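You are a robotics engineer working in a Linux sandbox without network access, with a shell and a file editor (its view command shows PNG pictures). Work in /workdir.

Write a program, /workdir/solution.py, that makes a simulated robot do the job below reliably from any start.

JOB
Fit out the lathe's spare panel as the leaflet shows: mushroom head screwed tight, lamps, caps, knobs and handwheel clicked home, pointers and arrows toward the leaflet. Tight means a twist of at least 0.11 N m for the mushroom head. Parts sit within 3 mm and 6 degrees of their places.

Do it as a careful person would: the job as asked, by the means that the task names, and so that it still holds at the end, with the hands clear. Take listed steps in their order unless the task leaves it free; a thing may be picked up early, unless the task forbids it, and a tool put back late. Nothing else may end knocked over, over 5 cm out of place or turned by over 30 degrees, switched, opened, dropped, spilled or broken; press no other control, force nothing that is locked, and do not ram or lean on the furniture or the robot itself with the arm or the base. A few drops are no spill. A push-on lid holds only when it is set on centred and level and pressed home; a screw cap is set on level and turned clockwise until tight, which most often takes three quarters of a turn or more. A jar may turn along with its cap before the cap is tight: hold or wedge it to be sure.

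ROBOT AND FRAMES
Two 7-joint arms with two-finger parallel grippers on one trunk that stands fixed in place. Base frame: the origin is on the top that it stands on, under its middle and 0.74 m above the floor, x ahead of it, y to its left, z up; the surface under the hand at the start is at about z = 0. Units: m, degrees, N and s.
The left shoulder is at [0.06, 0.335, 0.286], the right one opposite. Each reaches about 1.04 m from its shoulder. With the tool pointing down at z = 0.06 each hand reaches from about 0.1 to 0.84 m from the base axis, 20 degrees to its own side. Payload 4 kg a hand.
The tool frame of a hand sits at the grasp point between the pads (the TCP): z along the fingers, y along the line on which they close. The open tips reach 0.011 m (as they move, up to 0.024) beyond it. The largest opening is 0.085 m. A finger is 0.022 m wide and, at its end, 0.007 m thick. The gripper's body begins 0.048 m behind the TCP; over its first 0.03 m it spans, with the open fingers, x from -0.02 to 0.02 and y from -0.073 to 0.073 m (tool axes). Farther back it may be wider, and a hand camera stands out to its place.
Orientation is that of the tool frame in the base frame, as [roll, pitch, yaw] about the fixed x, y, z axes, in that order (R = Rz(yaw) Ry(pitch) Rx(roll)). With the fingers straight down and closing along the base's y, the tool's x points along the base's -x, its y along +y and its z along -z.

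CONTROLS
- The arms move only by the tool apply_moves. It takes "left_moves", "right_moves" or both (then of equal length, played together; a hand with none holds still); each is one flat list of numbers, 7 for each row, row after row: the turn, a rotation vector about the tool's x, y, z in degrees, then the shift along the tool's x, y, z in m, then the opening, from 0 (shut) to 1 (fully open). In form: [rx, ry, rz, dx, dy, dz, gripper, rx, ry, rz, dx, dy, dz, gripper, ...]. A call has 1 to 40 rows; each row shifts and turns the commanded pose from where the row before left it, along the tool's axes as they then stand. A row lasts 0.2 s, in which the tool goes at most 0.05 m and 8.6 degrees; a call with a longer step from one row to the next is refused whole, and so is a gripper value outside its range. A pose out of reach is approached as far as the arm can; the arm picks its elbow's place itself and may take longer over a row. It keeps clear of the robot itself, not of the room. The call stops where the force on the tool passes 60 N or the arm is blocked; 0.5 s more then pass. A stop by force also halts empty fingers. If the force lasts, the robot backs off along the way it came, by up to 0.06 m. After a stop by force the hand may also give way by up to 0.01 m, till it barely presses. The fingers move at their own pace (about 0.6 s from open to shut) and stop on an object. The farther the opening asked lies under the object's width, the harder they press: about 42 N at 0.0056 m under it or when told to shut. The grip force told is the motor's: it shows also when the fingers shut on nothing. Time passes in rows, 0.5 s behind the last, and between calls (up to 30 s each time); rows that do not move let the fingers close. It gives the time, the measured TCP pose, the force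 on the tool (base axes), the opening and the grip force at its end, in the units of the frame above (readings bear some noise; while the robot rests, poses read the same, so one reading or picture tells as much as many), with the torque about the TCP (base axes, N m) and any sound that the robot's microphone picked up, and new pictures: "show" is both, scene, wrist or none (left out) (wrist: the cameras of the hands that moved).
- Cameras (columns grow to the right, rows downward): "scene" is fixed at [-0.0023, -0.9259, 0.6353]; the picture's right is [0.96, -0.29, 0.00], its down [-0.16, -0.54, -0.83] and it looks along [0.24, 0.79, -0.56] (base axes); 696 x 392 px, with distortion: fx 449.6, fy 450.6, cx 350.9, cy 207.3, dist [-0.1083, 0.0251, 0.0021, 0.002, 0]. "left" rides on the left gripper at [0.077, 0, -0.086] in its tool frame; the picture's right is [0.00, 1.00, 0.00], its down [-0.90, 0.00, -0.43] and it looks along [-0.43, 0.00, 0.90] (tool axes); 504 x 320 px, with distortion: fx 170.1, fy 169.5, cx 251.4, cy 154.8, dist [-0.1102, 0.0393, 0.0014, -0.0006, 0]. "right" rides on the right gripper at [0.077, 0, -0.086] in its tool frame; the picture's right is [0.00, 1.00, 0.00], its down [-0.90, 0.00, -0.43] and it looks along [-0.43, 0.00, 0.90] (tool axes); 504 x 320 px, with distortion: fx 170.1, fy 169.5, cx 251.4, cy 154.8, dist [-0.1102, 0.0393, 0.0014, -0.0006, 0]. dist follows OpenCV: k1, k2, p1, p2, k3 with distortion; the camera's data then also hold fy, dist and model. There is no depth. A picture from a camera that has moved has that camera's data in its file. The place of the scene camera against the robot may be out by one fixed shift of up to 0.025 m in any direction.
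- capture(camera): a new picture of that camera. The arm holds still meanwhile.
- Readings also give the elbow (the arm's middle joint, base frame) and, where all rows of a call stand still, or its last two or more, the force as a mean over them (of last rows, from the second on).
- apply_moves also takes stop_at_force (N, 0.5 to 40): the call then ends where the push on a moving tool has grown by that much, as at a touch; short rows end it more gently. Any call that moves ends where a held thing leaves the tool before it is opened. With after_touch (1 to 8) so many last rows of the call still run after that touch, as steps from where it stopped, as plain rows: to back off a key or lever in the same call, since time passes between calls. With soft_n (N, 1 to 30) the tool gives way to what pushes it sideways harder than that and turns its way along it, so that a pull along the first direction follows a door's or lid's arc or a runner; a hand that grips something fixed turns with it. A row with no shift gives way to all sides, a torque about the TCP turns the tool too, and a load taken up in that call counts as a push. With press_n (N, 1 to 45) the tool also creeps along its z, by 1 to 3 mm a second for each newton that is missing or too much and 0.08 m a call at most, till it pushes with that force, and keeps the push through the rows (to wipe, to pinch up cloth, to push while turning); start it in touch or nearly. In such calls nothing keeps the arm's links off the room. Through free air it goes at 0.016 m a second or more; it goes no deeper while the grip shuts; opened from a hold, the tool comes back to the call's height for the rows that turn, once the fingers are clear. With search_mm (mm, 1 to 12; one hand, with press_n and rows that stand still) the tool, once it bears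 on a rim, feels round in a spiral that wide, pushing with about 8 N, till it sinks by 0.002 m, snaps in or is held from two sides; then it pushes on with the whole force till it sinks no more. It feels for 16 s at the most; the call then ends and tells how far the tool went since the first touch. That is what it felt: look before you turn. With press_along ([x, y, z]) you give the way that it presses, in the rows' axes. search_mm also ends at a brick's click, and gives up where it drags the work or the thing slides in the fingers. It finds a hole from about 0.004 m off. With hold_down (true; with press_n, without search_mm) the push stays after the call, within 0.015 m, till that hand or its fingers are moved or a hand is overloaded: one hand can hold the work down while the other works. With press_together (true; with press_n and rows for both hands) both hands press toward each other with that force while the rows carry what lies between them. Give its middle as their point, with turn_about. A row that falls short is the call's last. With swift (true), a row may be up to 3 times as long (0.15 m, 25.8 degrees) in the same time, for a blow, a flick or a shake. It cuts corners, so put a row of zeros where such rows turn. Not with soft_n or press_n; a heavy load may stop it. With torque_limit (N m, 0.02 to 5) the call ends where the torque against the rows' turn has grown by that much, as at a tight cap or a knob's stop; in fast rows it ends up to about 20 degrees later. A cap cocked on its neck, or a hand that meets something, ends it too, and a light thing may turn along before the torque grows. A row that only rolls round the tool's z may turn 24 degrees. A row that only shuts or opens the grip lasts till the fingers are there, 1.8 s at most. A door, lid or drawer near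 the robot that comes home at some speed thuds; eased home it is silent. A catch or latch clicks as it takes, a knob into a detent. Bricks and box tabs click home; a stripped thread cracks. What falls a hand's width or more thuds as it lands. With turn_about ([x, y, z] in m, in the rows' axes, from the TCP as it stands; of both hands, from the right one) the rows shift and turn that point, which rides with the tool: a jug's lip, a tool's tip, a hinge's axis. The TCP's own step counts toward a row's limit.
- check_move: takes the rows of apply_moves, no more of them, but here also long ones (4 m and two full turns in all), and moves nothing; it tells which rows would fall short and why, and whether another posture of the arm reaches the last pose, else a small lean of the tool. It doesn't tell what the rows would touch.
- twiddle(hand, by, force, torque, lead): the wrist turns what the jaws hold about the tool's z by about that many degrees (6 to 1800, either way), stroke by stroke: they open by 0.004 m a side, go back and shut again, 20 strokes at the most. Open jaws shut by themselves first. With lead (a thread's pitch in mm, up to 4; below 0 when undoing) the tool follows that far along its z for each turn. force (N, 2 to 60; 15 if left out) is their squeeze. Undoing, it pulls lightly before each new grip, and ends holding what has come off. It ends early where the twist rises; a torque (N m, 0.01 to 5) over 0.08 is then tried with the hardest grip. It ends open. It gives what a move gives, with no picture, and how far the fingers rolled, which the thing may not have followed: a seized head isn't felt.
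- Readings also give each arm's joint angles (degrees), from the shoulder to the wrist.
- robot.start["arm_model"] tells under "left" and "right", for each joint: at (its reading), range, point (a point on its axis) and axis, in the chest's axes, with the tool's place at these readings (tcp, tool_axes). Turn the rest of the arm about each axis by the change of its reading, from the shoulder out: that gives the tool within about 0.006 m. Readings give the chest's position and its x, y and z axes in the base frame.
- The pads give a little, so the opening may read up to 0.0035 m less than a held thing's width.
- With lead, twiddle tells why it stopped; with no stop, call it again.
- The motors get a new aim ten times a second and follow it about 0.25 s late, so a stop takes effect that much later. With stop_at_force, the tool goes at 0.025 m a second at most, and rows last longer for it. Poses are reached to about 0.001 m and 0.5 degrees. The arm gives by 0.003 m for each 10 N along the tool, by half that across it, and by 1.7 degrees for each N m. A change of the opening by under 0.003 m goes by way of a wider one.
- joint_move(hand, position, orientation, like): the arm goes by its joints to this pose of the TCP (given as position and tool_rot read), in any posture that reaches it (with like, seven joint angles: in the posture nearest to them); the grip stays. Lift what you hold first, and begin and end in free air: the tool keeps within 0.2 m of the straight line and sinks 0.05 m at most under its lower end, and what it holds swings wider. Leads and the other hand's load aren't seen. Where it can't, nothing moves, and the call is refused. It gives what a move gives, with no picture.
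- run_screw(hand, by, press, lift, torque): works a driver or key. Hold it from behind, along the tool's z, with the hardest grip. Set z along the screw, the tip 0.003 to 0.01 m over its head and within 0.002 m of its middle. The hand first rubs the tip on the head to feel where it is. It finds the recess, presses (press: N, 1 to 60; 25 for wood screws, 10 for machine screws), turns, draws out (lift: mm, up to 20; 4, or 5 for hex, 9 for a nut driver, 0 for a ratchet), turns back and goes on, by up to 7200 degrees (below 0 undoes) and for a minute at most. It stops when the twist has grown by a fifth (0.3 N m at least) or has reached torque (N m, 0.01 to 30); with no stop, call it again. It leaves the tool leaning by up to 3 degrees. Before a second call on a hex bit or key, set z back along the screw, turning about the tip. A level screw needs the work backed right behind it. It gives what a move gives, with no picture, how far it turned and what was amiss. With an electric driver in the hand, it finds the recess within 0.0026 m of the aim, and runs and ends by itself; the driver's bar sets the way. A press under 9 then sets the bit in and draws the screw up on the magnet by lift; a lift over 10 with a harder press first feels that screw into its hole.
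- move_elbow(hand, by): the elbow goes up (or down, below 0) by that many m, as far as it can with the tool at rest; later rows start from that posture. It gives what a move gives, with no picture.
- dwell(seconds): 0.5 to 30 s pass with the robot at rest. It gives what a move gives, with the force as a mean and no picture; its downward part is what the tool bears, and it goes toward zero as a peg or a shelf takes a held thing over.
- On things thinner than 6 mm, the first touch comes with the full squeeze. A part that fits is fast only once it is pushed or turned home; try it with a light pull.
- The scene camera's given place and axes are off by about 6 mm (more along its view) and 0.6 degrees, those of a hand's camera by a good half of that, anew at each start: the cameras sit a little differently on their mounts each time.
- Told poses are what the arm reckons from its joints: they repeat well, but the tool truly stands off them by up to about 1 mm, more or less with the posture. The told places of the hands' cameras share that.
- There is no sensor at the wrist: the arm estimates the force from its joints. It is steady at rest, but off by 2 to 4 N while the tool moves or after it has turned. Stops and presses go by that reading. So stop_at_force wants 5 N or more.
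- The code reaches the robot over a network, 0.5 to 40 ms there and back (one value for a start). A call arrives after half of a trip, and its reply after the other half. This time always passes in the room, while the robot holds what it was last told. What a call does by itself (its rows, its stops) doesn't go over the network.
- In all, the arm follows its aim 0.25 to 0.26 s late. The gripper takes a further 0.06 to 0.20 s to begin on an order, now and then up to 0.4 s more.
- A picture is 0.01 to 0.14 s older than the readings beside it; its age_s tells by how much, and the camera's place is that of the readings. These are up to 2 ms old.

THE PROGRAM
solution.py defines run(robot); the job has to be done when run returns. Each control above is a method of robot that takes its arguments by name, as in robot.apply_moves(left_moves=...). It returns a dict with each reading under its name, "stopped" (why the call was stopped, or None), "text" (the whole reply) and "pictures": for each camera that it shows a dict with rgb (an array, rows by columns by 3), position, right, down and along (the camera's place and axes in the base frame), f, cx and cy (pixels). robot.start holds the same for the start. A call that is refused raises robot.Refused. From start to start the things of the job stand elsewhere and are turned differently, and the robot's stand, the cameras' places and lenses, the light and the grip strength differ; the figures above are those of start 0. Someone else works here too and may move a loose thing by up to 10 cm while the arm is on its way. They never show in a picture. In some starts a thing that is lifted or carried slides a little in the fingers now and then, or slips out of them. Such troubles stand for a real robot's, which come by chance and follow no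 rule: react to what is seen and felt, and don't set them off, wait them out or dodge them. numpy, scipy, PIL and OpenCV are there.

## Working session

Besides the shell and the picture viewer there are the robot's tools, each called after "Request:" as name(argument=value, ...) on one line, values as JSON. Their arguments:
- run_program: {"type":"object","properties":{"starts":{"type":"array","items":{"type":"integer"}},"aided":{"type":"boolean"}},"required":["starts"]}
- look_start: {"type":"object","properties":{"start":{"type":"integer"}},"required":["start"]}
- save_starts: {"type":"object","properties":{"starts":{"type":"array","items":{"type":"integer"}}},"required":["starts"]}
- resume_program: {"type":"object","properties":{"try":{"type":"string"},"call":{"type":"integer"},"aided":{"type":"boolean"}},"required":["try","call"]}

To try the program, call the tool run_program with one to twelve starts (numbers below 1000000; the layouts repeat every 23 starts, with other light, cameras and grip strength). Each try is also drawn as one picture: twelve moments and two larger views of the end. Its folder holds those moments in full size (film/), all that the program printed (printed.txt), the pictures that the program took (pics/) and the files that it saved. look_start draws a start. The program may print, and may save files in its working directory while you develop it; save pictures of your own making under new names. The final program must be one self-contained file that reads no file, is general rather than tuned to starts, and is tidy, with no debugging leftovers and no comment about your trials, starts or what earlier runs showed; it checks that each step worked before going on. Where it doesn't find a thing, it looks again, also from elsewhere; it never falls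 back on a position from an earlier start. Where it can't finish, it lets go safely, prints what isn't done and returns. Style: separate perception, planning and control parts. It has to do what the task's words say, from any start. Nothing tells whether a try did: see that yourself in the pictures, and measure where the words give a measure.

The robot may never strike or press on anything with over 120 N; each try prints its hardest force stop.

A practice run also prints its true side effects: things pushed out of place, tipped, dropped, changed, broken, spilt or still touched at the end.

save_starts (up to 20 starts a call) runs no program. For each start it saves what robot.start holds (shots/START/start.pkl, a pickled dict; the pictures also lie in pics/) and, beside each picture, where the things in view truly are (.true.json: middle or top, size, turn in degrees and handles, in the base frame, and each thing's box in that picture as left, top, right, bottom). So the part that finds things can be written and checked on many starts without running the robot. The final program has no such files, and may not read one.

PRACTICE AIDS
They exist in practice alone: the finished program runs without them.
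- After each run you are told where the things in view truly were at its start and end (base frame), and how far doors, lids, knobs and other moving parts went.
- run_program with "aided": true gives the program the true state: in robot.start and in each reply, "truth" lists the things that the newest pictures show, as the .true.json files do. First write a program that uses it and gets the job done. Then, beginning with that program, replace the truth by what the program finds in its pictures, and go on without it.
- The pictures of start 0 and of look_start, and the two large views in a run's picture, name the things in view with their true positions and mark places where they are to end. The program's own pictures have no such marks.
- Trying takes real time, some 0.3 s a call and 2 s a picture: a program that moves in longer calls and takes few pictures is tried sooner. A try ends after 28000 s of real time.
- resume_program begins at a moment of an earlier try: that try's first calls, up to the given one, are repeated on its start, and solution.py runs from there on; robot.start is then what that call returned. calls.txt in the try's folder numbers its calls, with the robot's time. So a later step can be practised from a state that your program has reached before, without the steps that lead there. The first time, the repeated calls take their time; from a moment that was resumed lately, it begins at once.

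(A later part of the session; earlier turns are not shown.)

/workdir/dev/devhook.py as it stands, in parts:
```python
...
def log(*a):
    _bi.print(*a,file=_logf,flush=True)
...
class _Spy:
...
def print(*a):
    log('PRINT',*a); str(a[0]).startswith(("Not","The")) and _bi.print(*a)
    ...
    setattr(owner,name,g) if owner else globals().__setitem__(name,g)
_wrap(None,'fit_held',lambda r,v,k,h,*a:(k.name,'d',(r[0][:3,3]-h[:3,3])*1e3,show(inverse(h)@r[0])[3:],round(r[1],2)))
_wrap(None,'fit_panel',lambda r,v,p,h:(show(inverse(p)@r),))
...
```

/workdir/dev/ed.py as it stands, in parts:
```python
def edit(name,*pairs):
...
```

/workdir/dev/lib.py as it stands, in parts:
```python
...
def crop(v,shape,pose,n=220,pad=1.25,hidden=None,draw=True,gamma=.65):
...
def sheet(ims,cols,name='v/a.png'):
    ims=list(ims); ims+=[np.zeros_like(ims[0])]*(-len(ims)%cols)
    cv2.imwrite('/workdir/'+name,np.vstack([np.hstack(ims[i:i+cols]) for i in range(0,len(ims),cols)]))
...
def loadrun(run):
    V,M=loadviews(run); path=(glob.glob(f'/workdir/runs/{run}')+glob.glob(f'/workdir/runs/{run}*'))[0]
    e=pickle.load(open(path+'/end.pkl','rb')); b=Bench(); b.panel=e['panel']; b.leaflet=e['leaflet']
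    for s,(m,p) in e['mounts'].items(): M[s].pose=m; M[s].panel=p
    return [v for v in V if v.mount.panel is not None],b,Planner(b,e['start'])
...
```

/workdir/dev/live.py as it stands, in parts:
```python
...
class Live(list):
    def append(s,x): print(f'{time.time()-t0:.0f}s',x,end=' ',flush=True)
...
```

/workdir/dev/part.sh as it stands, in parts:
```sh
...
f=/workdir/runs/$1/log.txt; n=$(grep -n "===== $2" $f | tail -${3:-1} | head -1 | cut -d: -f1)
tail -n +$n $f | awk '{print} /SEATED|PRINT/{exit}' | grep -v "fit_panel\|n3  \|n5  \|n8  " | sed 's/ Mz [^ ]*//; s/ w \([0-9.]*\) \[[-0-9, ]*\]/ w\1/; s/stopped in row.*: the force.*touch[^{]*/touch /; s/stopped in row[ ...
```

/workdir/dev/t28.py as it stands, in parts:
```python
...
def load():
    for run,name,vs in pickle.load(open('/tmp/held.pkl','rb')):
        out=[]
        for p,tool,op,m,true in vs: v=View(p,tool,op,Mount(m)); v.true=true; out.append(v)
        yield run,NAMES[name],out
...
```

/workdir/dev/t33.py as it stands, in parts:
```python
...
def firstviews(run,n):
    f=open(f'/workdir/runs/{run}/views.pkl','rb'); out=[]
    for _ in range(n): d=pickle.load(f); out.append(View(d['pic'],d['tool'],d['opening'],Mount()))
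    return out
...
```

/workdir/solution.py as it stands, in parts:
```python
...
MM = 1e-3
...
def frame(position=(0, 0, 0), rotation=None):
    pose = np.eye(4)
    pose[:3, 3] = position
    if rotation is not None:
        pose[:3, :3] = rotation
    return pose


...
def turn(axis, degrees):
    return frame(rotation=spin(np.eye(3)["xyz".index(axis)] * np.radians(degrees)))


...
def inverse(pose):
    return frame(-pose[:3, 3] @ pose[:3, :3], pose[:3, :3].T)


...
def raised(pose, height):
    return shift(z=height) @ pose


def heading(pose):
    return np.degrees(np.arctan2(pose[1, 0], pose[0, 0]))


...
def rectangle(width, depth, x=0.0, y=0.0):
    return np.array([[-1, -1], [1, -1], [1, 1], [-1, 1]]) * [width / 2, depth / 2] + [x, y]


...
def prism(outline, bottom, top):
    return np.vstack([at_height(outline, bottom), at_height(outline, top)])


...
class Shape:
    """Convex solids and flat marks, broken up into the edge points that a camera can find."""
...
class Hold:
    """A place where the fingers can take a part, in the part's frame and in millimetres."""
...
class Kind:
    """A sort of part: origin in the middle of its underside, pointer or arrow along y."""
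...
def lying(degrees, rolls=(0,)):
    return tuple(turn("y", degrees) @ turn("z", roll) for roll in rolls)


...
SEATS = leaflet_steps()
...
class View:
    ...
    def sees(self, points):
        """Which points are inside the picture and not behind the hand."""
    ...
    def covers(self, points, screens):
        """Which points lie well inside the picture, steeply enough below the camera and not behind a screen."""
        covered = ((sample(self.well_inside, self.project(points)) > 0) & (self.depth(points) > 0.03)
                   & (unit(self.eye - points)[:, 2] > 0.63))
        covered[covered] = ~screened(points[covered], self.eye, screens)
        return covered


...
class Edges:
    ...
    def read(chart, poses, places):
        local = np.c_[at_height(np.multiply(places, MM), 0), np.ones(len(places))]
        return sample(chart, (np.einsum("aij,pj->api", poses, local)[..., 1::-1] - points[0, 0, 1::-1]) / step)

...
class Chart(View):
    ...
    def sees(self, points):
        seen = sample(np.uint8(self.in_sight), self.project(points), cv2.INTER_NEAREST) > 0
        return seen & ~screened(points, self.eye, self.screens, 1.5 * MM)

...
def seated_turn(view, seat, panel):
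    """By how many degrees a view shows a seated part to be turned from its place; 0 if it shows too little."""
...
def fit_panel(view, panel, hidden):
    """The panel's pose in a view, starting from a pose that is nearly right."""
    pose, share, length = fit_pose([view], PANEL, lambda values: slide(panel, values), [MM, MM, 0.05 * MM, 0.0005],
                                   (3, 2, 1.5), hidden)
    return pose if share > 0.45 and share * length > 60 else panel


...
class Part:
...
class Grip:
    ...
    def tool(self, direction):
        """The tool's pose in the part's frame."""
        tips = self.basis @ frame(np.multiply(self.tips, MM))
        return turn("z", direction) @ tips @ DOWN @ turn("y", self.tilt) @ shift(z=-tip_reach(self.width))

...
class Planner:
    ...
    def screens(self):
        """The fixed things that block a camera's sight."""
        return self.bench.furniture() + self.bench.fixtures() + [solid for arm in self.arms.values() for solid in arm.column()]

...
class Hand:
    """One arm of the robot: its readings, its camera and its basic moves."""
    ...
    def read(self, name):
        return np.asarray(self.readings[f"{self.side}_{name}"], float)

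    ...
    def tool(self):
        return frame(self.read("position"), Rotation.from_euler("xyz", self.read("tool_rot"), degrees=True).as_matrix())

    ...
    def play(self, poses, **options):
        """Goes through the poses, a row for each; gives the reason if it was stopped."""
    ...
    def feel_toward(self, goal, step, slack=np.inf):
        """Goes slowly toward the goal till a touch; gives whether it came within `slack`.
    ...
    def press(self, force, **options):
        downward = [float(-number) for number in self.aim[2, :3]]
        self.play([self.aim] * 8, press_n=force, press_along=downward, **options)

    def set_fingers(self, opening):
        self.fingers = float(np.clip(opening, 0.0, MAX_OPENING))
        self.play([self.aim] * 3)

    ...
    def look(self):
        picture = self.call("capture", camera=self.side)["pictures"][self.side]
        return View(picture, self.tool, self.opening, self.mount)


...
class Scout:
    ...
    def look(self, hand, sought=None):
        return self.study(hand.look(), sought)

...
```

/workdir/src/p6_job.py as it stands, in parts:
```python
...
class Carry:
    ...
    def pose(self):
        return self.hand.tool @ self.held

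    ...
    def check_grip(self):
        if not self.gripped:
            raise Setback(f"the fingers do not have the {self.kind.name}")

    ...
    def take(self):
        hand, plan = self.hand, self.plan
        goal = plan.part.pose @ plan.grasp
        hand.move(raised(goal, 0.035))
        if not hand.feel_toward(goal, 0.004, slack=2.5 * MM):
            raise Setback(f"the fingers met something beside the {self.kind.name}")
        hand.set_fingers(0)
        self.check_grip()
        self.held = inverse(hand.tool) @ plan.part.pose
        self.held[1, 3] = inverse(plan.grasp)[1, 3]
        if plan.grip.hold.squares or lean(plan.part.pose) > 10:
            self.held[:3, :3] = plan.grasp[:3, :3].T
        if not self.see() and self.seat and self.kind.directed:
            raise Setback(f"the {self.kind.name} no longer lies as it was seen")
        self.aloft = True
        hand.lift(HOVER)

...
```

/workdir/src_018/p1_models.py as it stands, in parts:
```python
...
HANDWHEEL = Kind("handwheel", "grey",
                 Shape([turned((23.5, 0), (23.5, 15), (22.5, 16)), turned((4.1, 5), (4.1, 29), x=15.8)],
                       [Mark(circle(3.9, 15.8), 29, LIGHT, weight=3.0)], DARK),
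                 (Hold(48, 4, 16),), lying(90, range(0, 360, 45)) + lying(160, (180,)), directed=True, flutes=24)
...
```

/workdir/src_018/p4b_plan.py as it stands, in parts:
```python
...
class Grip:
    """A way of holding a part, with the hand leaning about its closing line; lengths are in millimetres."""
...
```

Request:
run_program(starts=[120,122,100,103,107,108], aided=true)

```text
start 120: the program ran to its end; ended at 1493 s after 645 calls; force stops 0; side effects: none; picture: runs/020_start120/film.png
truly, at the start (base frame, m): stop collar middle [0.341, 0.287, 0.005], turned 166.0 degrees; scale ring middle [0.478, -0.323, 0.005], turned 80.0 degrees; mushroom head middle [0.289, 0.361, 0.014], turned 101.0 degrees; pilot lamp middle [0.067, 0.084, 0.011], turned -163.0 degrees; button cap middle [0.191, -0.006, 0.015], turned -165.0 degrees; pilot lamp middle [0.162, -0.069, 0.011], turned -17.0 degrees; button cap middle [0.157, 0.318, 0.015], turned 102.0 degrees; mode knob middle [0.181, -0.343, 0.013], turned 48.0 degrees; feed knob middle [0.128, -0.166, 0.013], turned 40.0 degrees; jog key cap middle [0.224, -0.222, 0.008], turned 154.0 degrees; reset key cap middle [0.521, -0.387, 0.008], turned 76.0 degrees; handwheel middle [0.291, -0.288, 0.015], turned 46.0 degrees; leaflet middle [0.545, 0.008, 0.133], turned -79.0 degrees; notebook middle [0.62, 0.5, 0.007], turned -96.0 degrees
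truly, at the end (base frame, m): stop collar middle [0.329, 0.108, 0.05], turned 136.0 degrees; scale ring middle [0.275, -0.105, 0.05], turned 129.0 degrees; mushroom head middle [0.329, 0.108, 0.073], turned 92.0 degrees; button cap middle [0.25, 0.112, 0.062], turned -125.0 degrees; button cap middle [0.25, 0.056, 0.062], turned -140.0 degrees; mode knob middle [0.331, 0.032, 0.062], turned -90.0 degrees; feed knob middle [0.331, -0.036, 0.062], turned -90.0 degrees; jog key cap middle [0.25, 0.004, 0.056], turned -90.0 degrees; reset key cap middle [0.25, -0.042, 0.056], turned -89.0 degrees; handwheel middle [0.275, -0.105, 0.072], turned -89.0 degrees
The panel is fitted out.

start 122: the program ran to its end; ended at 2360 s after 1013 calls; force stops 0; side effects: none; picture: runs/020_start122/film.png
truly, at the start (base frame, m): stop collar middle [0.491, 0.101, 0.005], turned -51.0 degrees; scale ring middle [0.368, -0.457, 0.005], turned 36.0 degrees; mushroom head middle [0.045, -0.105, 0.014], turned -51.0 degrees; pilot lamp middle [0.284, 0.026, 0.011], turned 7.0 degrees; button cap middle [0.286, 0.248, 0.015], turned -84.0 degrees; pilot lamp middle [0.131, -0.149, 0.011], turned 78.0 degrees; button cap middle [0.393, 0.175, 0.015], turned 56.0 degrees; mode knob middle [0.185, -0.131, 0.013], turned 93.0 degrees; feed knob middle [0.164, -0.543, 0.013], turned 25.0 degrees; jog key cap middle [0.146, -0.213, 0.008], turned 162.0 degrees; reset key cap middle [0.275, -0.484, 0.008], turned -90.0 degrees; handwheel middle [0.085, -0.553, 0.015], turned 6.0 degrees; leaflet middle [0.547, -0.183, 0.133], turned -90.0 degrees; notebook middle [0.62, 0.3, 0.007], turned -96.0 degrees
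truly, at the end (base frame, m): stop collar middle [0.33, -0.092, 0.05], turned -70.0 degrees; scale ring middle [0.275, -0.305, 0.05], turned 66.0 degrees; mushroom head middle [0.329, -0.092, 0.073], turned -19.0 degrees; button cap middle [0.25, -0.088, 0.062], turned 170.0 degrees; button cap middle [0.25, -0.144, 0.062], turned 36.0 degrees; mode knob middle [0.331, -0.168, 0.062], turned -90.0 degrees; feed knob middle [0.331, -0.236, 0.062], turned -82.0 degrees; jog key cap middle [0.25, -0.196, 0.056], turned -90.0 degrees; reset key cap middle [0.25, -0.242, 0.056], turned -90.0 degrees; handwheel middle [0.281, -0.272, 0.058], turned 14.0 degrees
^
  File "solution.py", line 1652, in plan
    options = [(side, seat.pose(self.bench.panel), seat, 0) for side in sides if lean(part.pose) < 10]
                                                                                      ^^^^^^^^^
AttributeError: 'NoneType' object has no attribute 'pose'

start 100: the program ran to its end; ended at 4263 s after 1704 calls; force stops 0; side effects: none; picture: runs/020_start100/film.png
truly, at the start (base frame, m): stop collar middle [0.539, 0.279, 0.005], turned -88.0 degrees; scale ring middle [0.305, -0.228, 0.005], turned 113.0 degrees; mushroom head middle [0.399, 0.192, 0.014], turned 163.0 degrees; pilot lamp middle [0.104, 0.04, 0.011], turned 91.0 degrees; button cap middle [0.313, 0.244, 0.015], turned 110.0 degrees; pilot lamp middle [0.158, -0.013, 0.011], turned -134.0 degrees; button cap middle [0.326, 0.349, 0.015], turned 133.0 degrees; mode knob middle [0.157, -0.277, 0.013], turned -177.0 degrees; feed knob middle [0.287, -0.323, 0.013], turned -37.0 degrees; jog key cap middle [0.21, -0.254, 0.008], turned 87.0 degrees; reset key cap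 middle [0.213, -0.372, 0.008], turned -127.0 degrees; handwheel middle [0.372, -0.42, 0.015], turned 172.0 degrees; leaflet middle [0.557, -0.007, 0.133], turned -87.0 degrees; notebook middle [0.62, 0.5, 0.007], turned -96.0 degrees
truly, at the end (base frame, m): stop collar middle [0.329, 0.108, 0.05], turned -179.0 degrees; scale ring middle [0.285, -0.162, 0.032], turned 147.0 degrees; mushroom head middle [0.483, 0.213, 0.018], turned 159.0 degrees; button cap middle [0.25, 0.112, 0.062], turned -32.0 degrees; button cap middle [0.25, 0.056, 0.062], turned 123.0 degrees; mode knob middle [0.373, -0.001, 0.058], turned 178.0 degrees; jog key cap middle [0.25, 0.004, 0.056], turned -90.0 degrees; reset key cap middle [0.25, -0.042, 0.056], turned -90.0 degrees; leaflet middle [0.557, -0.007, 0.133], turned -87.0 degrees
^^^^^
  File "solution.py", line 1773, in call
    reply = getattr(self.robot, control)(**arguments)
  File "solution.py", line 2362, in f
    if _tm.time()-_t0>LIMIT: raise RuntimeError('dev time limit')
                             ^^^^^^^^^^^^^^^^^^^^^^^^^^^^^^^^^^^^
RuntimeError: dev time limit

start 103: the program ran to its end; ended at 3564 s after 1391 calls; force stops 0; side effects: none; picture: runs/020_start103/film.png
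truly, at the start (base frame, m): stop collar middle [0.375, 0.408, 0.005], turned 4.0 degrees; scale ring middle [0.352, -0.27, 0.005], turned -33.0 degrees; mushroom head middle [0.395, 0.281, 0.014], turned 29.0 degrees; pilot lamp middle [0.204, 0.272, 0.011], turned 41.0 degrees; button cap middle [0.192, 0.028, 0.015], turned -135.0 degrees; pilot lamp middle [0.161, 0.286, 0.011], turned -158.0 degrees; button cap middle [0.152, 0.178, 0.015], turned 158.0 degrees; mode knob middle [0.226, -0.225, 0.013], turned 86.0 degrees; feed knob middle [0.399, -0.436, 0.013], turned -90.0 degrees; jog key cap middle [0.229, -0.276, 0.008], turned -151.0 degrees; reset key cap middle [0.136, -0.205, 0.008], turned -66.0 degrees; handwheel middle [0.267, -0.343, 0.015], turned -93.0 degrees; leaflet middle [0.568, -0.056, 0.133], turned -93.0 degrees; notebook middle [0.62, 0.5, 0.007], turned -96.0 degrees
truly, at the end (base frame, m): stop collar middle [0.329, 0.108, 0.05], turned 14.0 degrees; scale ring middle [0.284, -0.127, 0.062], turned -28.0 degrees; mushroom head middle [0.329, 0.108, 0.073], turned -1.0 degrees; button cap middle [0.25, 0.112, 0.062], turned -13.0 degrees; button cap middle [-0.015, 0.079, 0.015], turned 20.0 degrees; mode knob middle [0.331, 0.032, 0.062], turned -90.0 degrees; feed knob middle [0.455, -0.14, 0.013], turned -3.0 degrees; jog key cap middle [0.25, 0.004, 0.056], turned -90.0 degrees; reset key cap middle [0.25, -0.042, 0.056], turned -90.0 degrees; handwheel middle [0.267, -0.343, 0.015], turned -93.0 degrees; leaflet middle [0.568, -0.056, 0.133], turned -93.0 degrees
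^
  File "solution.py", line 1652, in plan
    options = [(side, seat.pose(self.bench.panel), seat, 0) for side in sides if lean(part.pose) < 10]
                                                                                      ^^^^^^^^^
AttributeError: 'NoneType' object has no attribute 'pose'

start 107: the program ran to its end; ended at 3167 s after 1287 calls; force stops 0; side effects: none; picture: runs/020_start107/film.png
truly, at the start (base frame, m): stop collar middle [0.467, 0.298, 0.005], turned 118.0 degrees; scale ring middle [0.119, -0.077, 0.005], turned 59.0 degrees; mushroom head middle [0.226, 0.187, 0.014], turned 21.0 degrees; button cap middle [0.12, 0.055, 0.015], turned -22.0 degrees; pilot lamp middle [0.189, 0.399, 0.011], turned 175.0 degrees; button cap middle [0.312, 0.312, 0.015], turned -35.0 degrees; mode knob middle [0.247, -0.305, 0.013], turned -117.0 degrees; feed knob middle [0.106, -0.175, 0.013], turned 14.0 degrees; jog key cap middle [0.295, -0.227, 0.008], turned -60.0 degrees; reset key cap middle [0.414, -0.234, 0.008], turned 162.0 degrees; handwheel middle [0.415, -0.353, 0.015], turned 81.0 degrees; leaflet middle [0.577, -0.046, 0.133], turned -84.0 degrees; notebook middle [0.62, 0.5, 0.007], turned -96.0 degrees
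truly, at the end (base frame, m): stop collar middle [0.329, 0.108, 0.05], turned -104.0 degrees; scale ring middle [0.275, -0.105, 0.05], turned 81.0 degrees; mushroom head middle [0.329, 0.108, 0.073], turned 127.0 degrees; button cap middle [0.25, 0.112, 0.062], turned -17.0 degrees; button cap middle [0.25, 0.056, 0.062], turned -178.0 degrees; mode knob middle [0.331, 0.032, 0.062], turned -90.0 degrees; feed knob middle [0.331, -0.036, 0.062], turned -90.0 degrees; jog key cap middle [0.25, 0.004, 0.056], turned -90.0 degrees; reset key cap middle [0.25, -0.042, 0.056], turned -90.0 degrees; handwheel middle [0.275, -0.105, 0.072], turned -90.0 degrees
The panel is fitted out.

start 108: the program ran to its end; ended at 1931 s after 789 calls; force stops 0; side effects: none; picture: runs/020_start108/film.png
truly, at the start (base frame, m): stop collar middle [0.852, -0.177, 0.005], turned -162.0 degrees; scale ring middle [0.35, -0.082, 0.005], turned -97.0 degrees; mushroom head middle [0.847, -0.007, 0.014], turned 38.0 degrees; pilot lamp middle [0.71, 0.263, 0.011], turned 161.0 degrees; button cap middle [0.735, 0.164, 0.015], turned 143.0 degrees; pilot lamp middle [0.598, 0.163, 0.011], turned 144.0 degrees; button cap middle [0.654, 0.105, 0.015], turned -108.0 degrees; mode knob middle [0.392, 0.134, 0.013], turned -166.0 degrees; feed knob middle [0.52, 0.191, 0.013], turned -4.0 degrees; jog key cap middle [0.35, 0.067, 0.008], turned -144.0 degrees; reset key cap middle [0.541, 0.117, 0.008], turned 113.0 degrees; handwheel middle [0.173, -0.054, 0.015], turned 60.0 degrees; leaflet middle [0.565, -0.285, 0.133], turned 167.0 degrees
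truly, at the end (base frame, m): stop collar middle [0.658, -0.029, 0.05], turned -141.0 degrees; scale ring middle [0.445, 0.025, 0.05], turned -98.0 degrees; mushroom head middle [0.727, -0.211, 0.02], turned 134.0 degrees; button cap middle [0.662, 0.05, 0.062], turned 136.0 degrees; button cap middle [0.606, 0.05, 0.062], turned 0.0 degrees; mode knob middle [0.582, -0.031, 0.062], turned 180.0 degrees; feed knob middle [0.514, -0.031, 0.062], turned -180.0 degrees; jog key cap middle [0.554, 0.05, 0.056], turned -180.0 degrees; reset key cap middle [0.508, 0.05, 0.056], turned -180.0 degrees; handwheel middle [0.445, 0.025, 0.072], turned 180.0 degrees; leaflet middle [0.565, -0.285, 0.133], turned 167.0 degrees; notebook middle [1.05, -0.32, 0.007], turned 174.0 degrees
                ~~~~~~~~~^^^^^^
  File "solution.py", line 2440, in _fill2
    plan=self.planner.plan(part,seat,self.rig.busy,[]); self.scout.ready(plan.side)
                                                                         ^^^^^^^^^
AttributeError: 'NoneType' object has no attribute 'side'
```

```bash
cd /workdir; for r in 120 122 100 103 107 108; do echo "== $r"; grep "TROUBLE.*panel\|DROPPED\|PRINT\|SEATED\|seated_turn\|trouble failed" runs/020_start$r/log.txt | sed 's/array//g; s/  */ /g; s/ *SEATED .*/OK;/; s/TROUBLE \(.*\) panel/\n*\1/; s/DROPPED \[\(.*\)\] \[.*/\1/; s/PRINT Setback: the/-/; s/([0-9.]*s)//; s/fingers met something beside/met/; s/fingers do not have/no grip/' | uniq -c | sed 's/^ *1 //; s/^ *//' | tr '\n' ' ' | sed 's/\*/\n*/g' | cut -c1-330; echo; done
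```

```text
== 120
4 OK;  
*START cap ('button cap', [0.004, 0.143, 0.015], 180), ('button cap', [0.157, 0.318, 0.015], 0) PRINT Setback: stopped in row 32 (right hand): the held thing left the tool; the commanded pose is now the measured one OK;  
*HOLD cap ('button cap', [0.25, 0.112, 0.062], 0), ('button cap', [0.184, 0.002, 0.015], 180) OK;  
*JOG key cap ('jog key cap', [0.303, -0.026, 0.053], 0) 2 OK;  
*MODE knob ('mode knob', [0.286, -0.013, 0.062], 90) 3 OK; seated_turn  handwheel 7.2 seated_turn  handwheel 5.8 PRINT The panel is fitted out. 

== 122
3 OK;  
*HOLD lamp ('pilot lamp', [0.273, -0.14, 0.051], 90), ('pilot lamp', [0.25, -0.088, 0.059], 1) OK;  
*START cap ('button cap', [0.329, 0.051, 0.015], 180), ('button cap', [0.393, 0.175, 0.015], 0) 2 OK;  
*JOG key cap ('jog key cap', [0.069, -0.138, 0.008], 0) OK;  
*RESET key cap ('reset key cap', [0.283, -0.241, 0.056], 90) 3 OK; seated_turn  FEED knob 6.9 seated_turn  FEED knob 5.4  
*handwheel ('handwheel', [0.281, -0.272, 0.058], 149) PRINT No handwheel is to be found.  
*handwheel 

== 100
 
*stop collar trouble failed the met the stop collar OK;  
*scale ring ('scale ring', [0.285, -0.162, 0.032], 64) PRINT No scale ring is to be found.  
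*mushroom head ('mushroom head', [0.483, 0.213, 0.018], 61) PRINT No mushroom head is to be found.  
*START lamp ('pilot lamp', [0.244, 0.109, 0.067], 0), ('pilot lamp', [0.158, -0.013, 0.011], 0) OK;  
*HOLD lamp ('pilot lamp', [0.411, 0.408, 0.006], 90), ('pilot lamp', [0.25, 0.112, 0.059], 1) OK;  
*START cap ('button cap', [0.07, 0.249, 0.015], 180), ('button cap', [0.326, 0.349, 0.015], 0) PRINT Setback: stopped in row 8 (left hand): the held thing left the tool; the commanded pose is now the measured one 2 OK;  
*JOG key cap ('jog key cap', [0.247, -0.015, 0.053], 0) OK;  
*RESET key cap ('reset key cap', [0.246, -0.078, 0.053], 0) OK;  
*MODE knob ('mode knob', [0.373, -0.001, 0.058], 130) 

== 103
 
*stop collar ('stop collar', [0.347, 0.271, 0.005], 180) OK;  
*scale ring ('scale ring', [0.284, -0.127, 0.062], 26) PRINT No scale ring is to be found.  
*START lamp ('pilot lamp', [0.204, 0.272, 0.011], 0), ('pilot lamp', [0.225, 0.163, 0.006], 90) 2 OK;  
*START cap ('button cap', [0.219, 0.069, 0.06], 0), ('button cap', [0.152, 0.178, 0.015], 0) OK;  
*HOLD cap ('button cap', [0.25, 0.112, 0.062], 0), ('button cap', [-0.015, 0.079, 0.015], 90) 8 PRINT Setback: no hand can get at the red button cap  
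*JOG key cap ('jog key cap', [0.248, -0.016, 0.053], 0) OK;  
*RESET key cap ('reset key cap', [0.189, -0.155, 0.008], 180) OK;  
*MODE knob ('mode knob', [0.427, 0.032, 0.013], 0) OK;  
*FEED knob ('feed knob', [0.455, -0.14, 0.013], 130) PRINT No feed knob is to be found.  
*scale ring 

== 107
 
*stop collar ('stop collar', [0.349, 0.21, 0.005], 180) OK;  
*scale ring ('scale ring', [0.119, -0.077, 0.005], 0) OK;  
*mushroom head ('mushroom head', [0.115, 0.284, 0.014], 180) OK;  
*HOLD lamp ('pilot lamp', [0.239, 0.078, 0.051], 90), ('pilot lamp', [0.25, 0.112, 0.059], 1) OK;  
*START cap ('button cap', [0.219, 0.102, 0.06], 0), ('button cap', [0.312, 0.312, 0.015], 0) OK;  
*HOLD cap ('button cap', [0.25, 0.112, 0.062], 0), ('button cap', [0.268, 0.076, 0.06], 90) PRINT Setback: no hand can get at the red button cap 2 OK;  
*RESET key cap ('reset key cap', [0.31, -0.001, 0.056], 90) OK;  
*MODE knob ('mode knob', [0.288, -0.05, 0.058], 130) OK;  
*FEED knob ('feed knob', [0.298, -0.054, 0.058], 0) PRINT No feed knob is to be found.  
*handwheel ('handwheel', [0.406, -0.336, 0.024], 90) OK; seated_turn  handwheel 7.5 seated_turn  handwheel 5.0  
*FEED knob ('feed knob', [0.299, -0.047, 0.058], 0) OK; PRINT The panel is fitted out. 

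== 108
OK;  
*scale ring ('scale ring', [0.418, -0.005, 0.05], 0) OK;  
*mushroom head ('mushroom head', [0.727, -0.211, 0.02], 92) 8 PRINT Setback: no hand can get at the mushroom head  
*START lamp ('pilot lamp', [0.71, 0.263, 0.011], 0), ('pilot lamp', [0.633, 0.062, 0.051], 90) 3 OK;  
*HOLD cap ('button cap', [0.662, 0.05, 0.062], 0), ('button cap', [0.627, 0.079, 0.06], 0) 2 OK;  
*RESET key cap ('reset key cap', [0.525, 0.161, 0.008], 0) 3 OK;  
*handwheel trouble failed stopped in row 9 (left hand): the held thing left the tool; the commanded pose is now the measured one OK; seated_turn  handwheel 6.9 seated_turn  handwheel 0.1  
*mushroom head 
```

```bash
cd /workdir && for r in 122 120; do awk '/seated_turn/{p=1} /TROUBLE|PRINT/{p=0} p' runs/020_start$r/log.txt | grep "torque_limit\|seated_turn" | sed 's/ w [0-9.]* \[[-0-9, ]*\]//; s/; the comm.*//; s/  */ /g' | cut -c1-250; done; cat dev/t30.py
```

```text
 seated_turn (0.0s) FEED knob 6.9
#609 1310.5 apply r n8 {'torque_limit': 0.4} [ 328.2 -230.6 76.2] [180.0, 20.8, 117.6] F [0.28, -2.3, -0.57] Mz 0.27 
 seated_turn (0.0s) FEED knob 5.4
#616 1322.7 apply r n8 {'torque_limit': 0.4} [ 327.9 -230. 76.3] [-179.8, 20.4, 118.5] F [-0.99, -3.16, 1.92] Mz 0.28 
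 seated_turn (0.0s) handwheel 7.2
#631 1465.2 apply l n8 {'torque_limit': 0.4} [ 274.8 -105.2 82.5] [-179.9, 0.2, -98.9] F [1.5, -1.0, 0.7] Mz 0.05 STOP stopped in row 4 (left hand): the torque grew by the amount asked
 seated_turn (0.0s) handwheel 5.8
#638 1476.3 apply l n8 {'torque_limit': 0.4} [ 274.8 -104.6 82.8] [-179.8, 0.2, -102.9] F [0.9, 0.8, 0.4] Mz -0.01 STOP stopped in row 6 (left hand): the torque grew by the amount asked
from dev.lib import *
run,name=sys.argv[1:3]; lo,hi=map(int,sys.argv[3:5])
V,b,pl=loadrun(run); ims=[]; sc=pl.screens()
for v in V:
    if not lo<=v.index<=hi: continue
    for p in trueparts(v):
        if name in p.kind.name and np.linalg.norm(p.centre-v.eye)<.4 and v.sees(p.centre[None])[0] and (len(sys.argv)<6 or abs(p.centre[0]-float(sys.argv[5]))<.01):
            ch=Chart(v,b,sc); r=rate([ch],p.kind,p.pose)
            print(v.index,'d %.2f'%np.linalg.norm(p.centre-v.eye),'cov',v.covers(p.centre[None],sc)[0],'c %.2f'%r.certainty,np.ravel(ch.patch(p.kind,r.pose)),end=' | ')
            a=crop(ch,p.kind.shape,p.pose,n=200,pad=2.5); ch.rgb=np.dstack([ch.colours[p.kind.colour]*255*ch.clear]*2+[~ch.clear*90.]).astype(np.float32)
            ims.append(np.vstack([a,crop(ch,p.kind.shape,p.pose,n=200,pad=2.5,draw=False)]))
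sheet(ims[:14],7)
```

```bash
cd /workdir && grep -n "^#59[5-9]\|^#60[0-9]\|^#61[0-2]" runs/020_start122/log.txt | sed 's/ \[[-0-9, ]*\] *$//; s/ w \([0-9.]*\) \[[-0-9, ]*\]/ w\1/; s/; the comm.*{/{/; s/  */ /g; s/, .press_along.: [^]]*\]//; s/stopped in row[^:]*: //' | cut -c1-190; python3 - <<'E'
from dev.lib import *
V,b,pl=loadrun('020_start122')
print([(v.call,[t['yaw'] for t in v.truth if t['name']=='feed knob']) for v in V if 590<v.call<640])
E
```

```text
723:#595 1285.3 apply r n40 [ 328.7 -240.8 131.4] [178.7, 19.1, 122.0] F [-2.6, 0.5, -1.4] Mz -0.2 w 33.6
724:#596 1287.0 apply r n6 [ 327.1 -231. 131. ] [-179.6, 20.1, 128.9] F [-1.46, 1.37, -2.19] Mz -0.25 w 33.6
725:#597 1288.8 apply r n6 [ 326.2 -229.2 98.1] [180.0, 20.0, 128.6] F [-2.97, 2.33, -1.75] Mz -0.09 w 33.6
726:#598 view 110 right [('feed knob', array([-1.91, 0.13, 16.76]), -80.0, 0)] 
729:#599 1290.2 apply r n4 [ 326.1 -229.4 94.2] [180.0, 20.0, 127.8] F [-2.22, 1.04, -1.44] Mz -0.18 w 33.6
730:#600 1292.3 apply r n13 {'stop_at_force': 7} [ 326.5 -229.5 85.3] [180.0, 20.2, 127.7] F [-1.2, -0.1, -0.5] Mz -0.06 w33.6 STOP the force on the tool changed by as much as was asked; the
731:#601 1295.2 apply r n8 {'press_n': 12, 'search_mm': 4} [ 326.3 -229.6 76.5] [-179.9, 20.6, 127.3] F [-0.91, 0.94, 5.47] Mz -0.19 w33.6 STOP it sank and bears again, or is held from two s
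732:#602 1297.4 apply r n8 {'press_n': 14} [ 326.2 -229.5 76.4] [-180.0, 20.9, 127.4] F [-1.68, 0.44, 12.86] Mz -0.13 w 33.6
733:#603 1299.1 apply r n3 [ 326.2 -229.5 76.3] [-180.0, 20.9, 127.4] F [-0.16, 0.96, -0.41] Mz -0.17 w 48.0
734:#604 1301.3 apply r n8 [ 325.9 -229.8 126.8] [-179.8, 20.4, 127.5] F [0.02, 0.86, -0.8] Mz 0.05 w 48.0
735:#605 view 111 right 
739:#606 1303.3 apply r n6 [ 327.6 -229.4 101.9] [-179.7, 20.5, 124.1] F [-0.12, 0.61, -0.08] Mz -0.17 w 48.0
740:#607 1305.6 apply r n9 {'stop_at_force': 7} [ 327.2 -229.2 76.2] [179.9, 20.3, 123.9] F [-0.8, 0.49, 0.17] Mz 0.17 w 48.0
741:#608 1307.1 apply r n3 [ 326.9 -229.4 76.3] [179.9, 20.3, 123.8] F [-1.99, -0.66, 0.69] Mz 0.13 w 34.1
742:#609 1310.5 apply r n8 {'torque_limit': 0.4} [ 328.2 -230.6 76.2] [180.0, 20.8, 117.6] F [0.28, -2.3, -0.57] Mz 0.27 w 34.1
743:#610 1311.8 apply r n3 [ 328.5 -228.6 76.5] [-179.8, 20.3, 117.2] F [0.42, 0.42, -0.84] Mz -0.03 w 48.0
744:#611 1313.9 apply r n8 [ 327.8 -228.4 131.1] [-179.8, 20.3, 117.2] F [-0.04, 0.62, -1.43] Mz -0.07 w 48.0
745:#612 view 112 right 
[(592, [25.0]), (598, [-80.0]), (605, [-82.0]), (612, [-82.0]), (619, [-82.0]), (627, [-82.0]), (634, [-82.0])]
```

```bash
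cd /workdir && cat > dev/e8.py <<'E'
def run(robot):
    robot=_Spy(robot); rd=dict(robot.start); L=Hand(robot,'left',rd); L.fingers=0
    def tr(tag,look=True):
        if look: L.look()
        _bi.print(tag,[(round(t['centre'][2]*1e3),t['yaw']) for t in robot.truth if 'wheel' in t['name']],round(L.tool[2,3]*1e3,1),round(heading(L.tool),1),'Mz',rd['left_moment'][2],'Fz',rd['left_contact_force'][2],L.heard); L.heard=''
    L.look()
    L.feel_toward(raised(L.aim,-0.017),0.002)
    L.press(14); L.set_fingers(.062); L.set_fingers(0); tr('regrip')
    def pull(n):
        a0=L.aim
        for h in range(1,n+1): L.play([raised(a0,h*MM)]*3); tr(f'pull {h}',h==n)
        L.play([a0]*3)
    pull(2)
    c=frame([t['centre'] for t in robot.truth if 'wheel' in t['name']][0]); a0=L.aim
    for a in (-2,-4,-6,-8,-12):
        s=L.play([c@turn('z',a)@inverse(c)@a0]*4); tr(f'turn {a}')
    L.set_fingers(.062); L.set_fingers(0); tr('regrip')
    pull(6); tr('back')
E
cat src/p*.py dev/devhook.py dev/e8.py > solution.py
```

```text
(no output)
```

Request:
resume_program(try="017_start116", call=386, aided=true)

```text
start 116: the program ran to its end; ended at 923 s after 32 calls; force stops 0; side effects: panel wheel is still touched; picture: runs/021_start116/film.png
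truly, at the start (base frame, m): stop collar middle [0.115, -0.016, 0.005], turned -100.0 degrees; scale ring middle [0.492, -0.305, 0.005], turned -175.0 degrees; mushroom head middle [0.347, 0.35, 0.014], turned 67.0 degrees; pilot lamp middle [0.111, 0.228, 0.011], turned -147.0 degrees; button cap middle [0.455, 0.268, 0.015], turned -64.0 degrees; pilot lamp middle [0.157, 0.327, 0.011], turned -146.0 degrees; button cap middle [0.317, 0.427, 0.015], turned -18.0 degrees; mode knob middle [0.112, -0.173, 0.013], turned -124.0 degrees; feed knob middle [0.383, -0.287, 0.013], turned -33.0 degrees; jog key cap middle [0.401, -0.174, 0.008], turned 120.0 degrees; reset key cap middle [0.232, -0.222, 0.008], turned -117.0 degrees; handwheel middle [0.212, -0.427, 0.015], turned -21.0 degrees; leaflet middle [0.544, 0.014, 0.133], turned -86.0 degrees; notebook middle [0.62, 0.5, 0.007], turned -96.0 degrees
truly, at the end (base frame, m): stop collar middle [0.329, 0.109, 0.05], turned -143.0 degrees; scale ring middle [0.275, -0.105, 0.05], turned -125.0 degrees; mushroom head middle [0.329, 0.108, 0.073], turned 27.0 degrees; button cap middle [0.25, 0.112, 0.062], turned -24.0 degrees; button cap middle [0.25, 0.056, 0.062], turned -98.0 degrees; mode knob middle [0.331, 0.032, 0.062], turned -90.0 degrees; feed knob middle [0.331, -0.036, 0.062], turned -90.0 degrees; jog key cap middle [0.25, 0.004, 0.056], turned -90.0 degrees; reset key cap middle [0.25, -0.042, 0.056], turned -90.0 degrees; handwheel middle [0.275, -0.105, 0.072], turned -101.0 degrees; leaflet middle [0.544, 0.014, 0.133], turned -86.0 degrees
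regrip [(72, -91.0)] 83.8 -163.4 Mz 0.03 Fz -0.8 snap
pull 1 [(72, -91.0)] 83.8 -163.5 Mz 0.03 Fz 11.6 
pull 2 [(72, -91.0)] 83.8 -163.5 Mz 0.01 Fz 11.6 
turn -2 [(72, -92.0)] 83.8 -165.2 Mz 0.12 Fz 15.6 
turn -4 [(72, -94.0)] 83.8 -167.4 Mz 0.12 Fz 15.8 
turn -6 [(72, -96.0)] 83.8 -169.3 Mz 0.07 Fz 16.1 
turn -8 [(72, -98.0)] 83.8 -171.3 Mz 0.14 Fz 16.0 
turn -12 [(72, -101.0)] 83.7 -175.3 Mz -0.02 Fz 16.2 
regrip [(72, -101.0)] 83.7 -175.3 Mz -0.05 Fz -0.6 
pull 1 [(72, -101.0)] 83.8 -175.4 Mz -0.05 Fz 11.8 
pull 2 [(72, -101.0)] 83.9 -175.5 Mz -0.03 Fz 12.9 
pull 3 [(72, -101.0)] 83.8 -175.5 Mz -0.05 Fz 8.4 
pull 4 [(72, -101.0)] 83.8 -175.6 Mz -0.01 Fz 6.4 
pull 5 [(72, -101.0)] 83.8 -175.6 Mz -0.02 Fz 4.8 
pull 6 [(72, -101.0)] 83.8 -175.6 Mz -0.06 Fz 1.6 
back [(72, -101.0)] 83.8 -175.6 Mz -0.07 Fz 15.2
```

```bash
cd /workdir && for r in 019 021; do grep "^#" runs/${r}_start116/log.txt | head -7 | sed 's/ w \([0-9.]*\) \[[-0-9, ]*\]/ w\1/; s/STOP.*//; s/  */ /g; s/, .press_along.: [^]]*\]//' | cut -c1-150; done; python3 - <<'E'
from dev.t28 import *
R=[]
for run,k,vs in load():
    if k is HANDWHEEL:
        a=[(round((np.degrees(np.arctan2(*inverse(v.true)[1::-1,1])))%15),round(v.opening*1e3,1)) for v in vs]
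        R.append(a)
for a in sorted(R): print(*a,end=' | ')
E
```

```text
#1 view 0 left [('handwheel', array([ 3.33, 0.51, 13.26]), -86.0, 0)] 
#2 896.6 apply l n11 {'stop_at_force': 7} [ 282.2 -102.9 83.7] [-179.7, -20.2, -163.4] F [0.5, 1.5, -1.1] Mz 0.0 w47.3 
#3 view 1 left [('scale ring', array([-4.6 , 0.22, 34.22]), -125.0, 0), ('handwheel', array([ 3. , 0.12, 13.57]), -86.0, 0)] 
#4 898.7 apply l n8 {'press_n': 14} [ 282.2 -102.9 83.7] [-179.6, -20.3, -163.5] F [-0.36, 5.31, 12.95] Mz 0.0 w47.3 
#5 view 2 left [('scale ring', array([-4.66, 0.27, 34.21]), -125.0, 0), ('handwheel', array([ 2.97, 0.13, 13.57]), -86.0, 0)] 
#6 900.0 apply l n4 [ 282.3 -103.1 83.7] [-179.5, -20.3, -165.4] F [-0.71, 4.86, 11.33] Mz 0.1 w47.3 
#7 view 3 left [('scale ring', array([-4.62, 0.3 , 34.22]), -125.0, 0), ('handwheel', array([ 3.02, 0.12, 13.59]), -88.0, 0)] 
#1 view 0 left [('handwheel', array([ 3.56, -0.45, 13.46]), -91.0, 0)] 
#2 896.6 apply l n11 {'stop_at_force': 7} [ 282.6 -102.8 83.7] [-179.7, -20.2, -163.4] F [0.8, 0.2, -2.8] Mz -0.01 w47.6 
#3 898.8 apply l n8 {'press_n': 14} [ 282.6 -102.8 83.6] [-179.8, -20.3, -163.4] F [-0.43, 4.82, 12.82] Mz -0.02 w47.6 
#4 900.5 apply l n3 [ 282.6 -102.8 83.7] [-179.8, -20.3, -163.4] F [0.08, 0.97, -0.6] Mz 0.0 w62.6 
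#5 901.8 apply l n3 [ 282.7 -102.8 83.8] [-179.8, -20.3, -163.4] F [0.15, 1.08, -0.45] Mz 0.03 w47.6 
#6 view 1 left [('scale ring', array([-4.22, 0.21, 34.48]), -125.0, 0), ('handwheel', array([ 3.42, 0.14, 13.84]), -91.0, 0)] 
#7 902.9 apply l n3 [ 282.7 -102.8 83.8] [-179.7, -20.3, -163.5] F [-0.78, 4.6, 11.6] Mz 0.03 w47.6 
(0, 47.6) (14, 47.6) | (1, 47.6) (1, 47.6) | (1, 47.6) (15, 47.6) | (2, 47.6) (2, 47.6) | (3, 47.2) (3, 47.2) | (3, 47.3) (2, 47.3) | (3, 47.3) (2, 47.3) | (3, 47.5) (3, 47.5) (3, 47.5) | (3, 48.0) (3, 48.0) | (3, 48.1) | (4, 47.7) (4, 47.7) | (4, 47.7) (5, 47.7) | (4, 48.0) (4, 48.0) (4, 48.0) | (4, 48.1) (5, 48.1) (4, 48.1) | (5, 47.1) (5, 47.1) | (5, 47.9) (5, 47.9) | (5, 48.0) (5, 48.0) (5, 48.0) | (6, 47.6) (10, 47.1) (10, 47.1) | (7, 47.6) | (8, 47.6) | (8, 47.6) (8, 47.6) | (8, 47.6) (8, 47.6) | (8, 48.0) (7, 48.0) (8, 48.0) (8, 48.0) | (8, 48.0) (8, 48.0) (9, 48.0) | (9, 47.2) (9, 47.2) | (9, 47.7) (9, 47.7) | (10, 47.3) (11, 47.3) (11, 47.3) | (10, 48.0) | (10, 48.1) (10, 48.1) | (11, 47.2) (10, 47.2) (10, 47.2) | (11, 47.2) (11, 47.2) | (11, 47.3) (11, 47.3) | (12, 47.1) (13, 47.1) (12, 47.1) | (12, 47.6) (12, 47.6) | (13, 47.1) | (13, 47.5) (13, 47.5) | (13, 47.6) (13, 47.6) (13, 47.6) | (13, 47.7) (13, 47.7) | (14, 47.7) (14, 47.7) (14, 47.7) | (15, 47.5) | 
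```

```bash
cd /workdir && python3 - <<'E'
from dev.t28 import *
R={'w':[],'k':[]}
for run,k,vs in load():
    if k is HANDWHEEL or 'knob' in k.name and vs[0].opening>.025:
        # grip heading as in Grip.tool: closing line is the tool's y = turn(heading) @ (0,-1,0)
        a=[(round((np.degrees(np.arctan2(*inverse(v.true)[1::-1,1]))+90)%22.5),round(v.opening*1e3,1)) for v in (vs[0],vs[-1])]
        R['w' if k is HANDWHEEL else 'k'].append(a if abs(a[0][0]-a[1][0])>1 else a[:1])
for k in R:
    for a in sorted(R[k]): print(*a,end='|')
    print()
E
```

```text
(0, 48.0)|(1, 48.0)|(2, 48.0)|(2, 48.1)|(3, 48.0)|(3, 48.1)|(4, 47.7)|(4, 47.7)|(4, 48.1)|(5, 47.5)|(5, 47.6)|(5, 47.7)|(6, 47.6)|(6, 47.6) (10, 47.1)|(7, 47.6)|(8, 47.6)|(8, 47.6)|(8, 47.6)|(9, 47.2)|(10, 47.2)|(10, 47.3)|(10, 47.3)|(11, 47.2)|(11, 47.2)|(11, 47.3)|(11, 47.3)|(12, 47.1)|(12, 47.1)|(13, 47.1)|(14, 47.7)|(15, 47.5)|(15, 47.6)|(16, 47.6)|(16, 47.6)|(16, 47.7)|(17, 47.6)|(18, 47.5)|(19, 48.0)|(20, 47.9)|(20, 48.0)|
(1, 33.5)|(3, 34.0)|(4, 33.6)|(6, 33.6)|(7, 33.6)|(14, 33.6)|(15, 34.0)|(16, 33.8)|(16, 33.9)|(16, 34.0)|(18, 34.0)|
```

```bash
cd /workdir && python3 - <<'E'
from dev.t28 import *
for pick in ('wheel','knob'):
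    D=np.array([(np.degrees(np.arctan2(*inverse(vs[0].true)[1::-1,1]))+90,vs[0].opening*1e3) for run,k,vs in load() if pick in k.name and vs[0].opening>.025])
    out=[]
    for n in (8,10,12,14,16,18,20,24,32):
        A=np.c_[np.ones(len(D)),np.cos(np.radians(n*D[:,0])),np.sin(np.radians(n*D[:,0]))]
        c=np.linalg.lstsq(A,D[:,1],rcond=None)[0]; out.append(f'{n}: r{np.std(A@c-D[:,1]):.2f} flat@{(np.degrees(np.arctan2(-c[2],-c[1]))%360)/n:.1f}')
    print(pick,*out)
E
```

```text
wheel 8: r0.30 flat@1.5 10: r0.30 flat@35.3 12: r0.29 flat@7.4 14: r0.29 flat@16.2 16: r0.13 flat@11.3 18: r0.28 flat@7.0 20: r0.28 flat@8.5 24: r0.28 flat@13.0 32: r0.27 flat@10.3
knob 8: r0.19 flat@26.4 10: r0.19 flat@15.7 12: r0.17 flat@22.9 14: r0.17 flat@3.0 16: r0.16 flat@7.0 18: r0.19 flat@4.5 20: r0.11 flat@11.9 24: r0.16 flat@3.7 32: r0.17 flat@10.3
```

```bash
cd /workdir && cp src_018/p6_job.py src/ && sed -i '/seated_turn/d' dev/devhook.py && python3 - <<'E'
from dev.ed import edit
edit('p3y',('def seated_turn(','def fit_panel(',''))
edit('p1',('''                 (Hold(48, 4, 16),), lying(90, range(0, 360, 45)) + lying(160, (180,)), directed=True, flutes=24)''',
'''                 (Hold(47.5, 4, 16, WHEEL_FLATS), Hold(48, 4, 16, cost=2.5)),
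                 lying(90, range(0, 360, 45)) + lying(160, (180,)), directed=True, flutes=24)'''),
('''HANDWHEEL = Kind(''','''WHEEL_FLATS = tuple(np.arange(11.25, 360, 22.5))
HANDWHEEL = Kind('''))
E
cat src/p*.py > solution.py
cat > dev/cases.py <<'E'
from dev.lib import *
import re
def cases(runs):
    """(run, kind, truth, views after the drop till the part is next taken, bench, planner)"""
    for run in runs:
        V,b,pl=loadrun(run); L=open(glob.glob(f'/workdir/runs/{run}')[0]+'/log.txt').read().split('\n')
        cur=None; fitted={}; last=0; out=[]
        for l in L:
            m=re.match(r'#\d+ view (\d+)',l)
            if m: last=int(m[1])
            if l.startswith('TROUBLE'): seat=next(s for s in SEATS if s.label in l); cur=None
            elif l.startswith(('DROPPED','LAID')): cur=dict(run=run,seat=seat,kind=seat.kind,idx=[last],fitted=dict(fitted),b=b,pl=pl); out.append(cur)
            elif 'fit_held' in l and cur: cur['idx'].pop(); cur=None
            elif m and cur: cur['idx'].append(last)
            elif 'SEATED' in l or 'twidd' in l:
                s=next((s for s in SEATS if s.label in l),SEATS[2]); fitted[s]=Part(s.kind,s.pose(b.panel))
        for c in out:
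            c['views']=[v for v in V if v.index in c['idx']]
            before=[t for v in V if v.index<c['idx'][0]-2 for t in v.truth or [] if t['name'] in c['kind'].name]
            ts=[t for v in c['views'][::-1] for t in v.truth or [] if t['name'] in c['kind'].name and not any(np.linalg.norm(np.subtract(t['centre'],o['centre']))<.003 for o in before)]
            if ts: c['t']=ts[0]; c['centre']=np.array(ts[0]['centre']); b.fitted=c['fitted']; b.loose=[]; yield c
def around(v,centre,r=.045,n=150):
    return crop(v,Shape([prism(rectangle(2e3*r*.7,2e3*r*.7),-10,10)]),frame(centre),n=n,pad=1,draw=False)
E
python3 - <<'E'
from dev.cases import *
want={('122','handwheel'),('100','scale ring'),('100','mushroom head'),('100','mode knob'),('103','scale ring'),('103','feed knob'),('107','feed knob'),('108','mushroom head')}
ims=[]
for c in cases(['020_start%d'%r for r in (122,100,103,107,108)]):
    key=(c['run'][-3:],c['kind'].name)
    if key not in want: continue
    want.remove(key); sc=c['pl'].screens()
    vs=sorted((v for v in c['views'] if v.sees(c['centre'][None])[0]),key=lambda v:np.linalg.norm(v.eye-c['centre']))
    print(key,len(c['views']),c['t']['tilt'],[(v.index,round(np.linalg.norm(v.eye-c['centre']),2),int(v.covers(c['centre'][None],sc)[0])) for v in vs[:4]])
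    ims+=([around(v,c['centre']) for v in vs[:4]]+[np.zeros((150,150,3),np.uint8)]*4)[:4]
sheet(ims,8)
E
```

```text
('122', 'handwheel') 41 149 [(118, np.float64(0.19), 1), (116, np.float64(0.2), 1), (121, np.float64(0.2), 1), (117, np.float64(0.2), 1)]
('100', 'scale ring') 45 64 [(35, np.float64(0.18), 1), (29, np.float64(0.21), 1), (64, np.float64(0.21), 1), (32, np.float64(0.21), 0)]
('100', 'mushroom head') 41 61 [(107, np.float64(0.22), 1), (80, np.float64(0.22), 1), (92, np.float64(0.25), 1), (109, np.float64(0.26), 1)]
('100', 'mode knob') 42 130 [(350, np.float64(0.16), 1), (351, np.float64(0.16), 1), (352, np.float64(0.18), 1), (348, np.float64(0.19), 1)]
('103', 'scale ring') 74 26 [(33, np.float64(0.15), 1), (26, np.float64(0.18), 1), (25, np.float64(0.18), 1), (93, np.float64(0.18), 1)]
('103', 'feed knob') 41 130 [(228, np.float64(0.23), 1), (218, np.float64(0.25), 1), (247, np.float64(0.26), 1), (222, np.float64(0.26), 1)]
('107', 'feed knob') 72 0 [(194, np.float64(0.16), 1), (169, np.float64(0.16), 1), (167, np.float64(0.16), 1), (196, np.float64(0.16), 1)]
('108', 'mushroom head') 51 92 [(55, np.float64(0.15), 1), (59, np.float64(0.15), 1), (57, np.float64(0.16), 1), (72, np.float64(0.16), 1)]
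```

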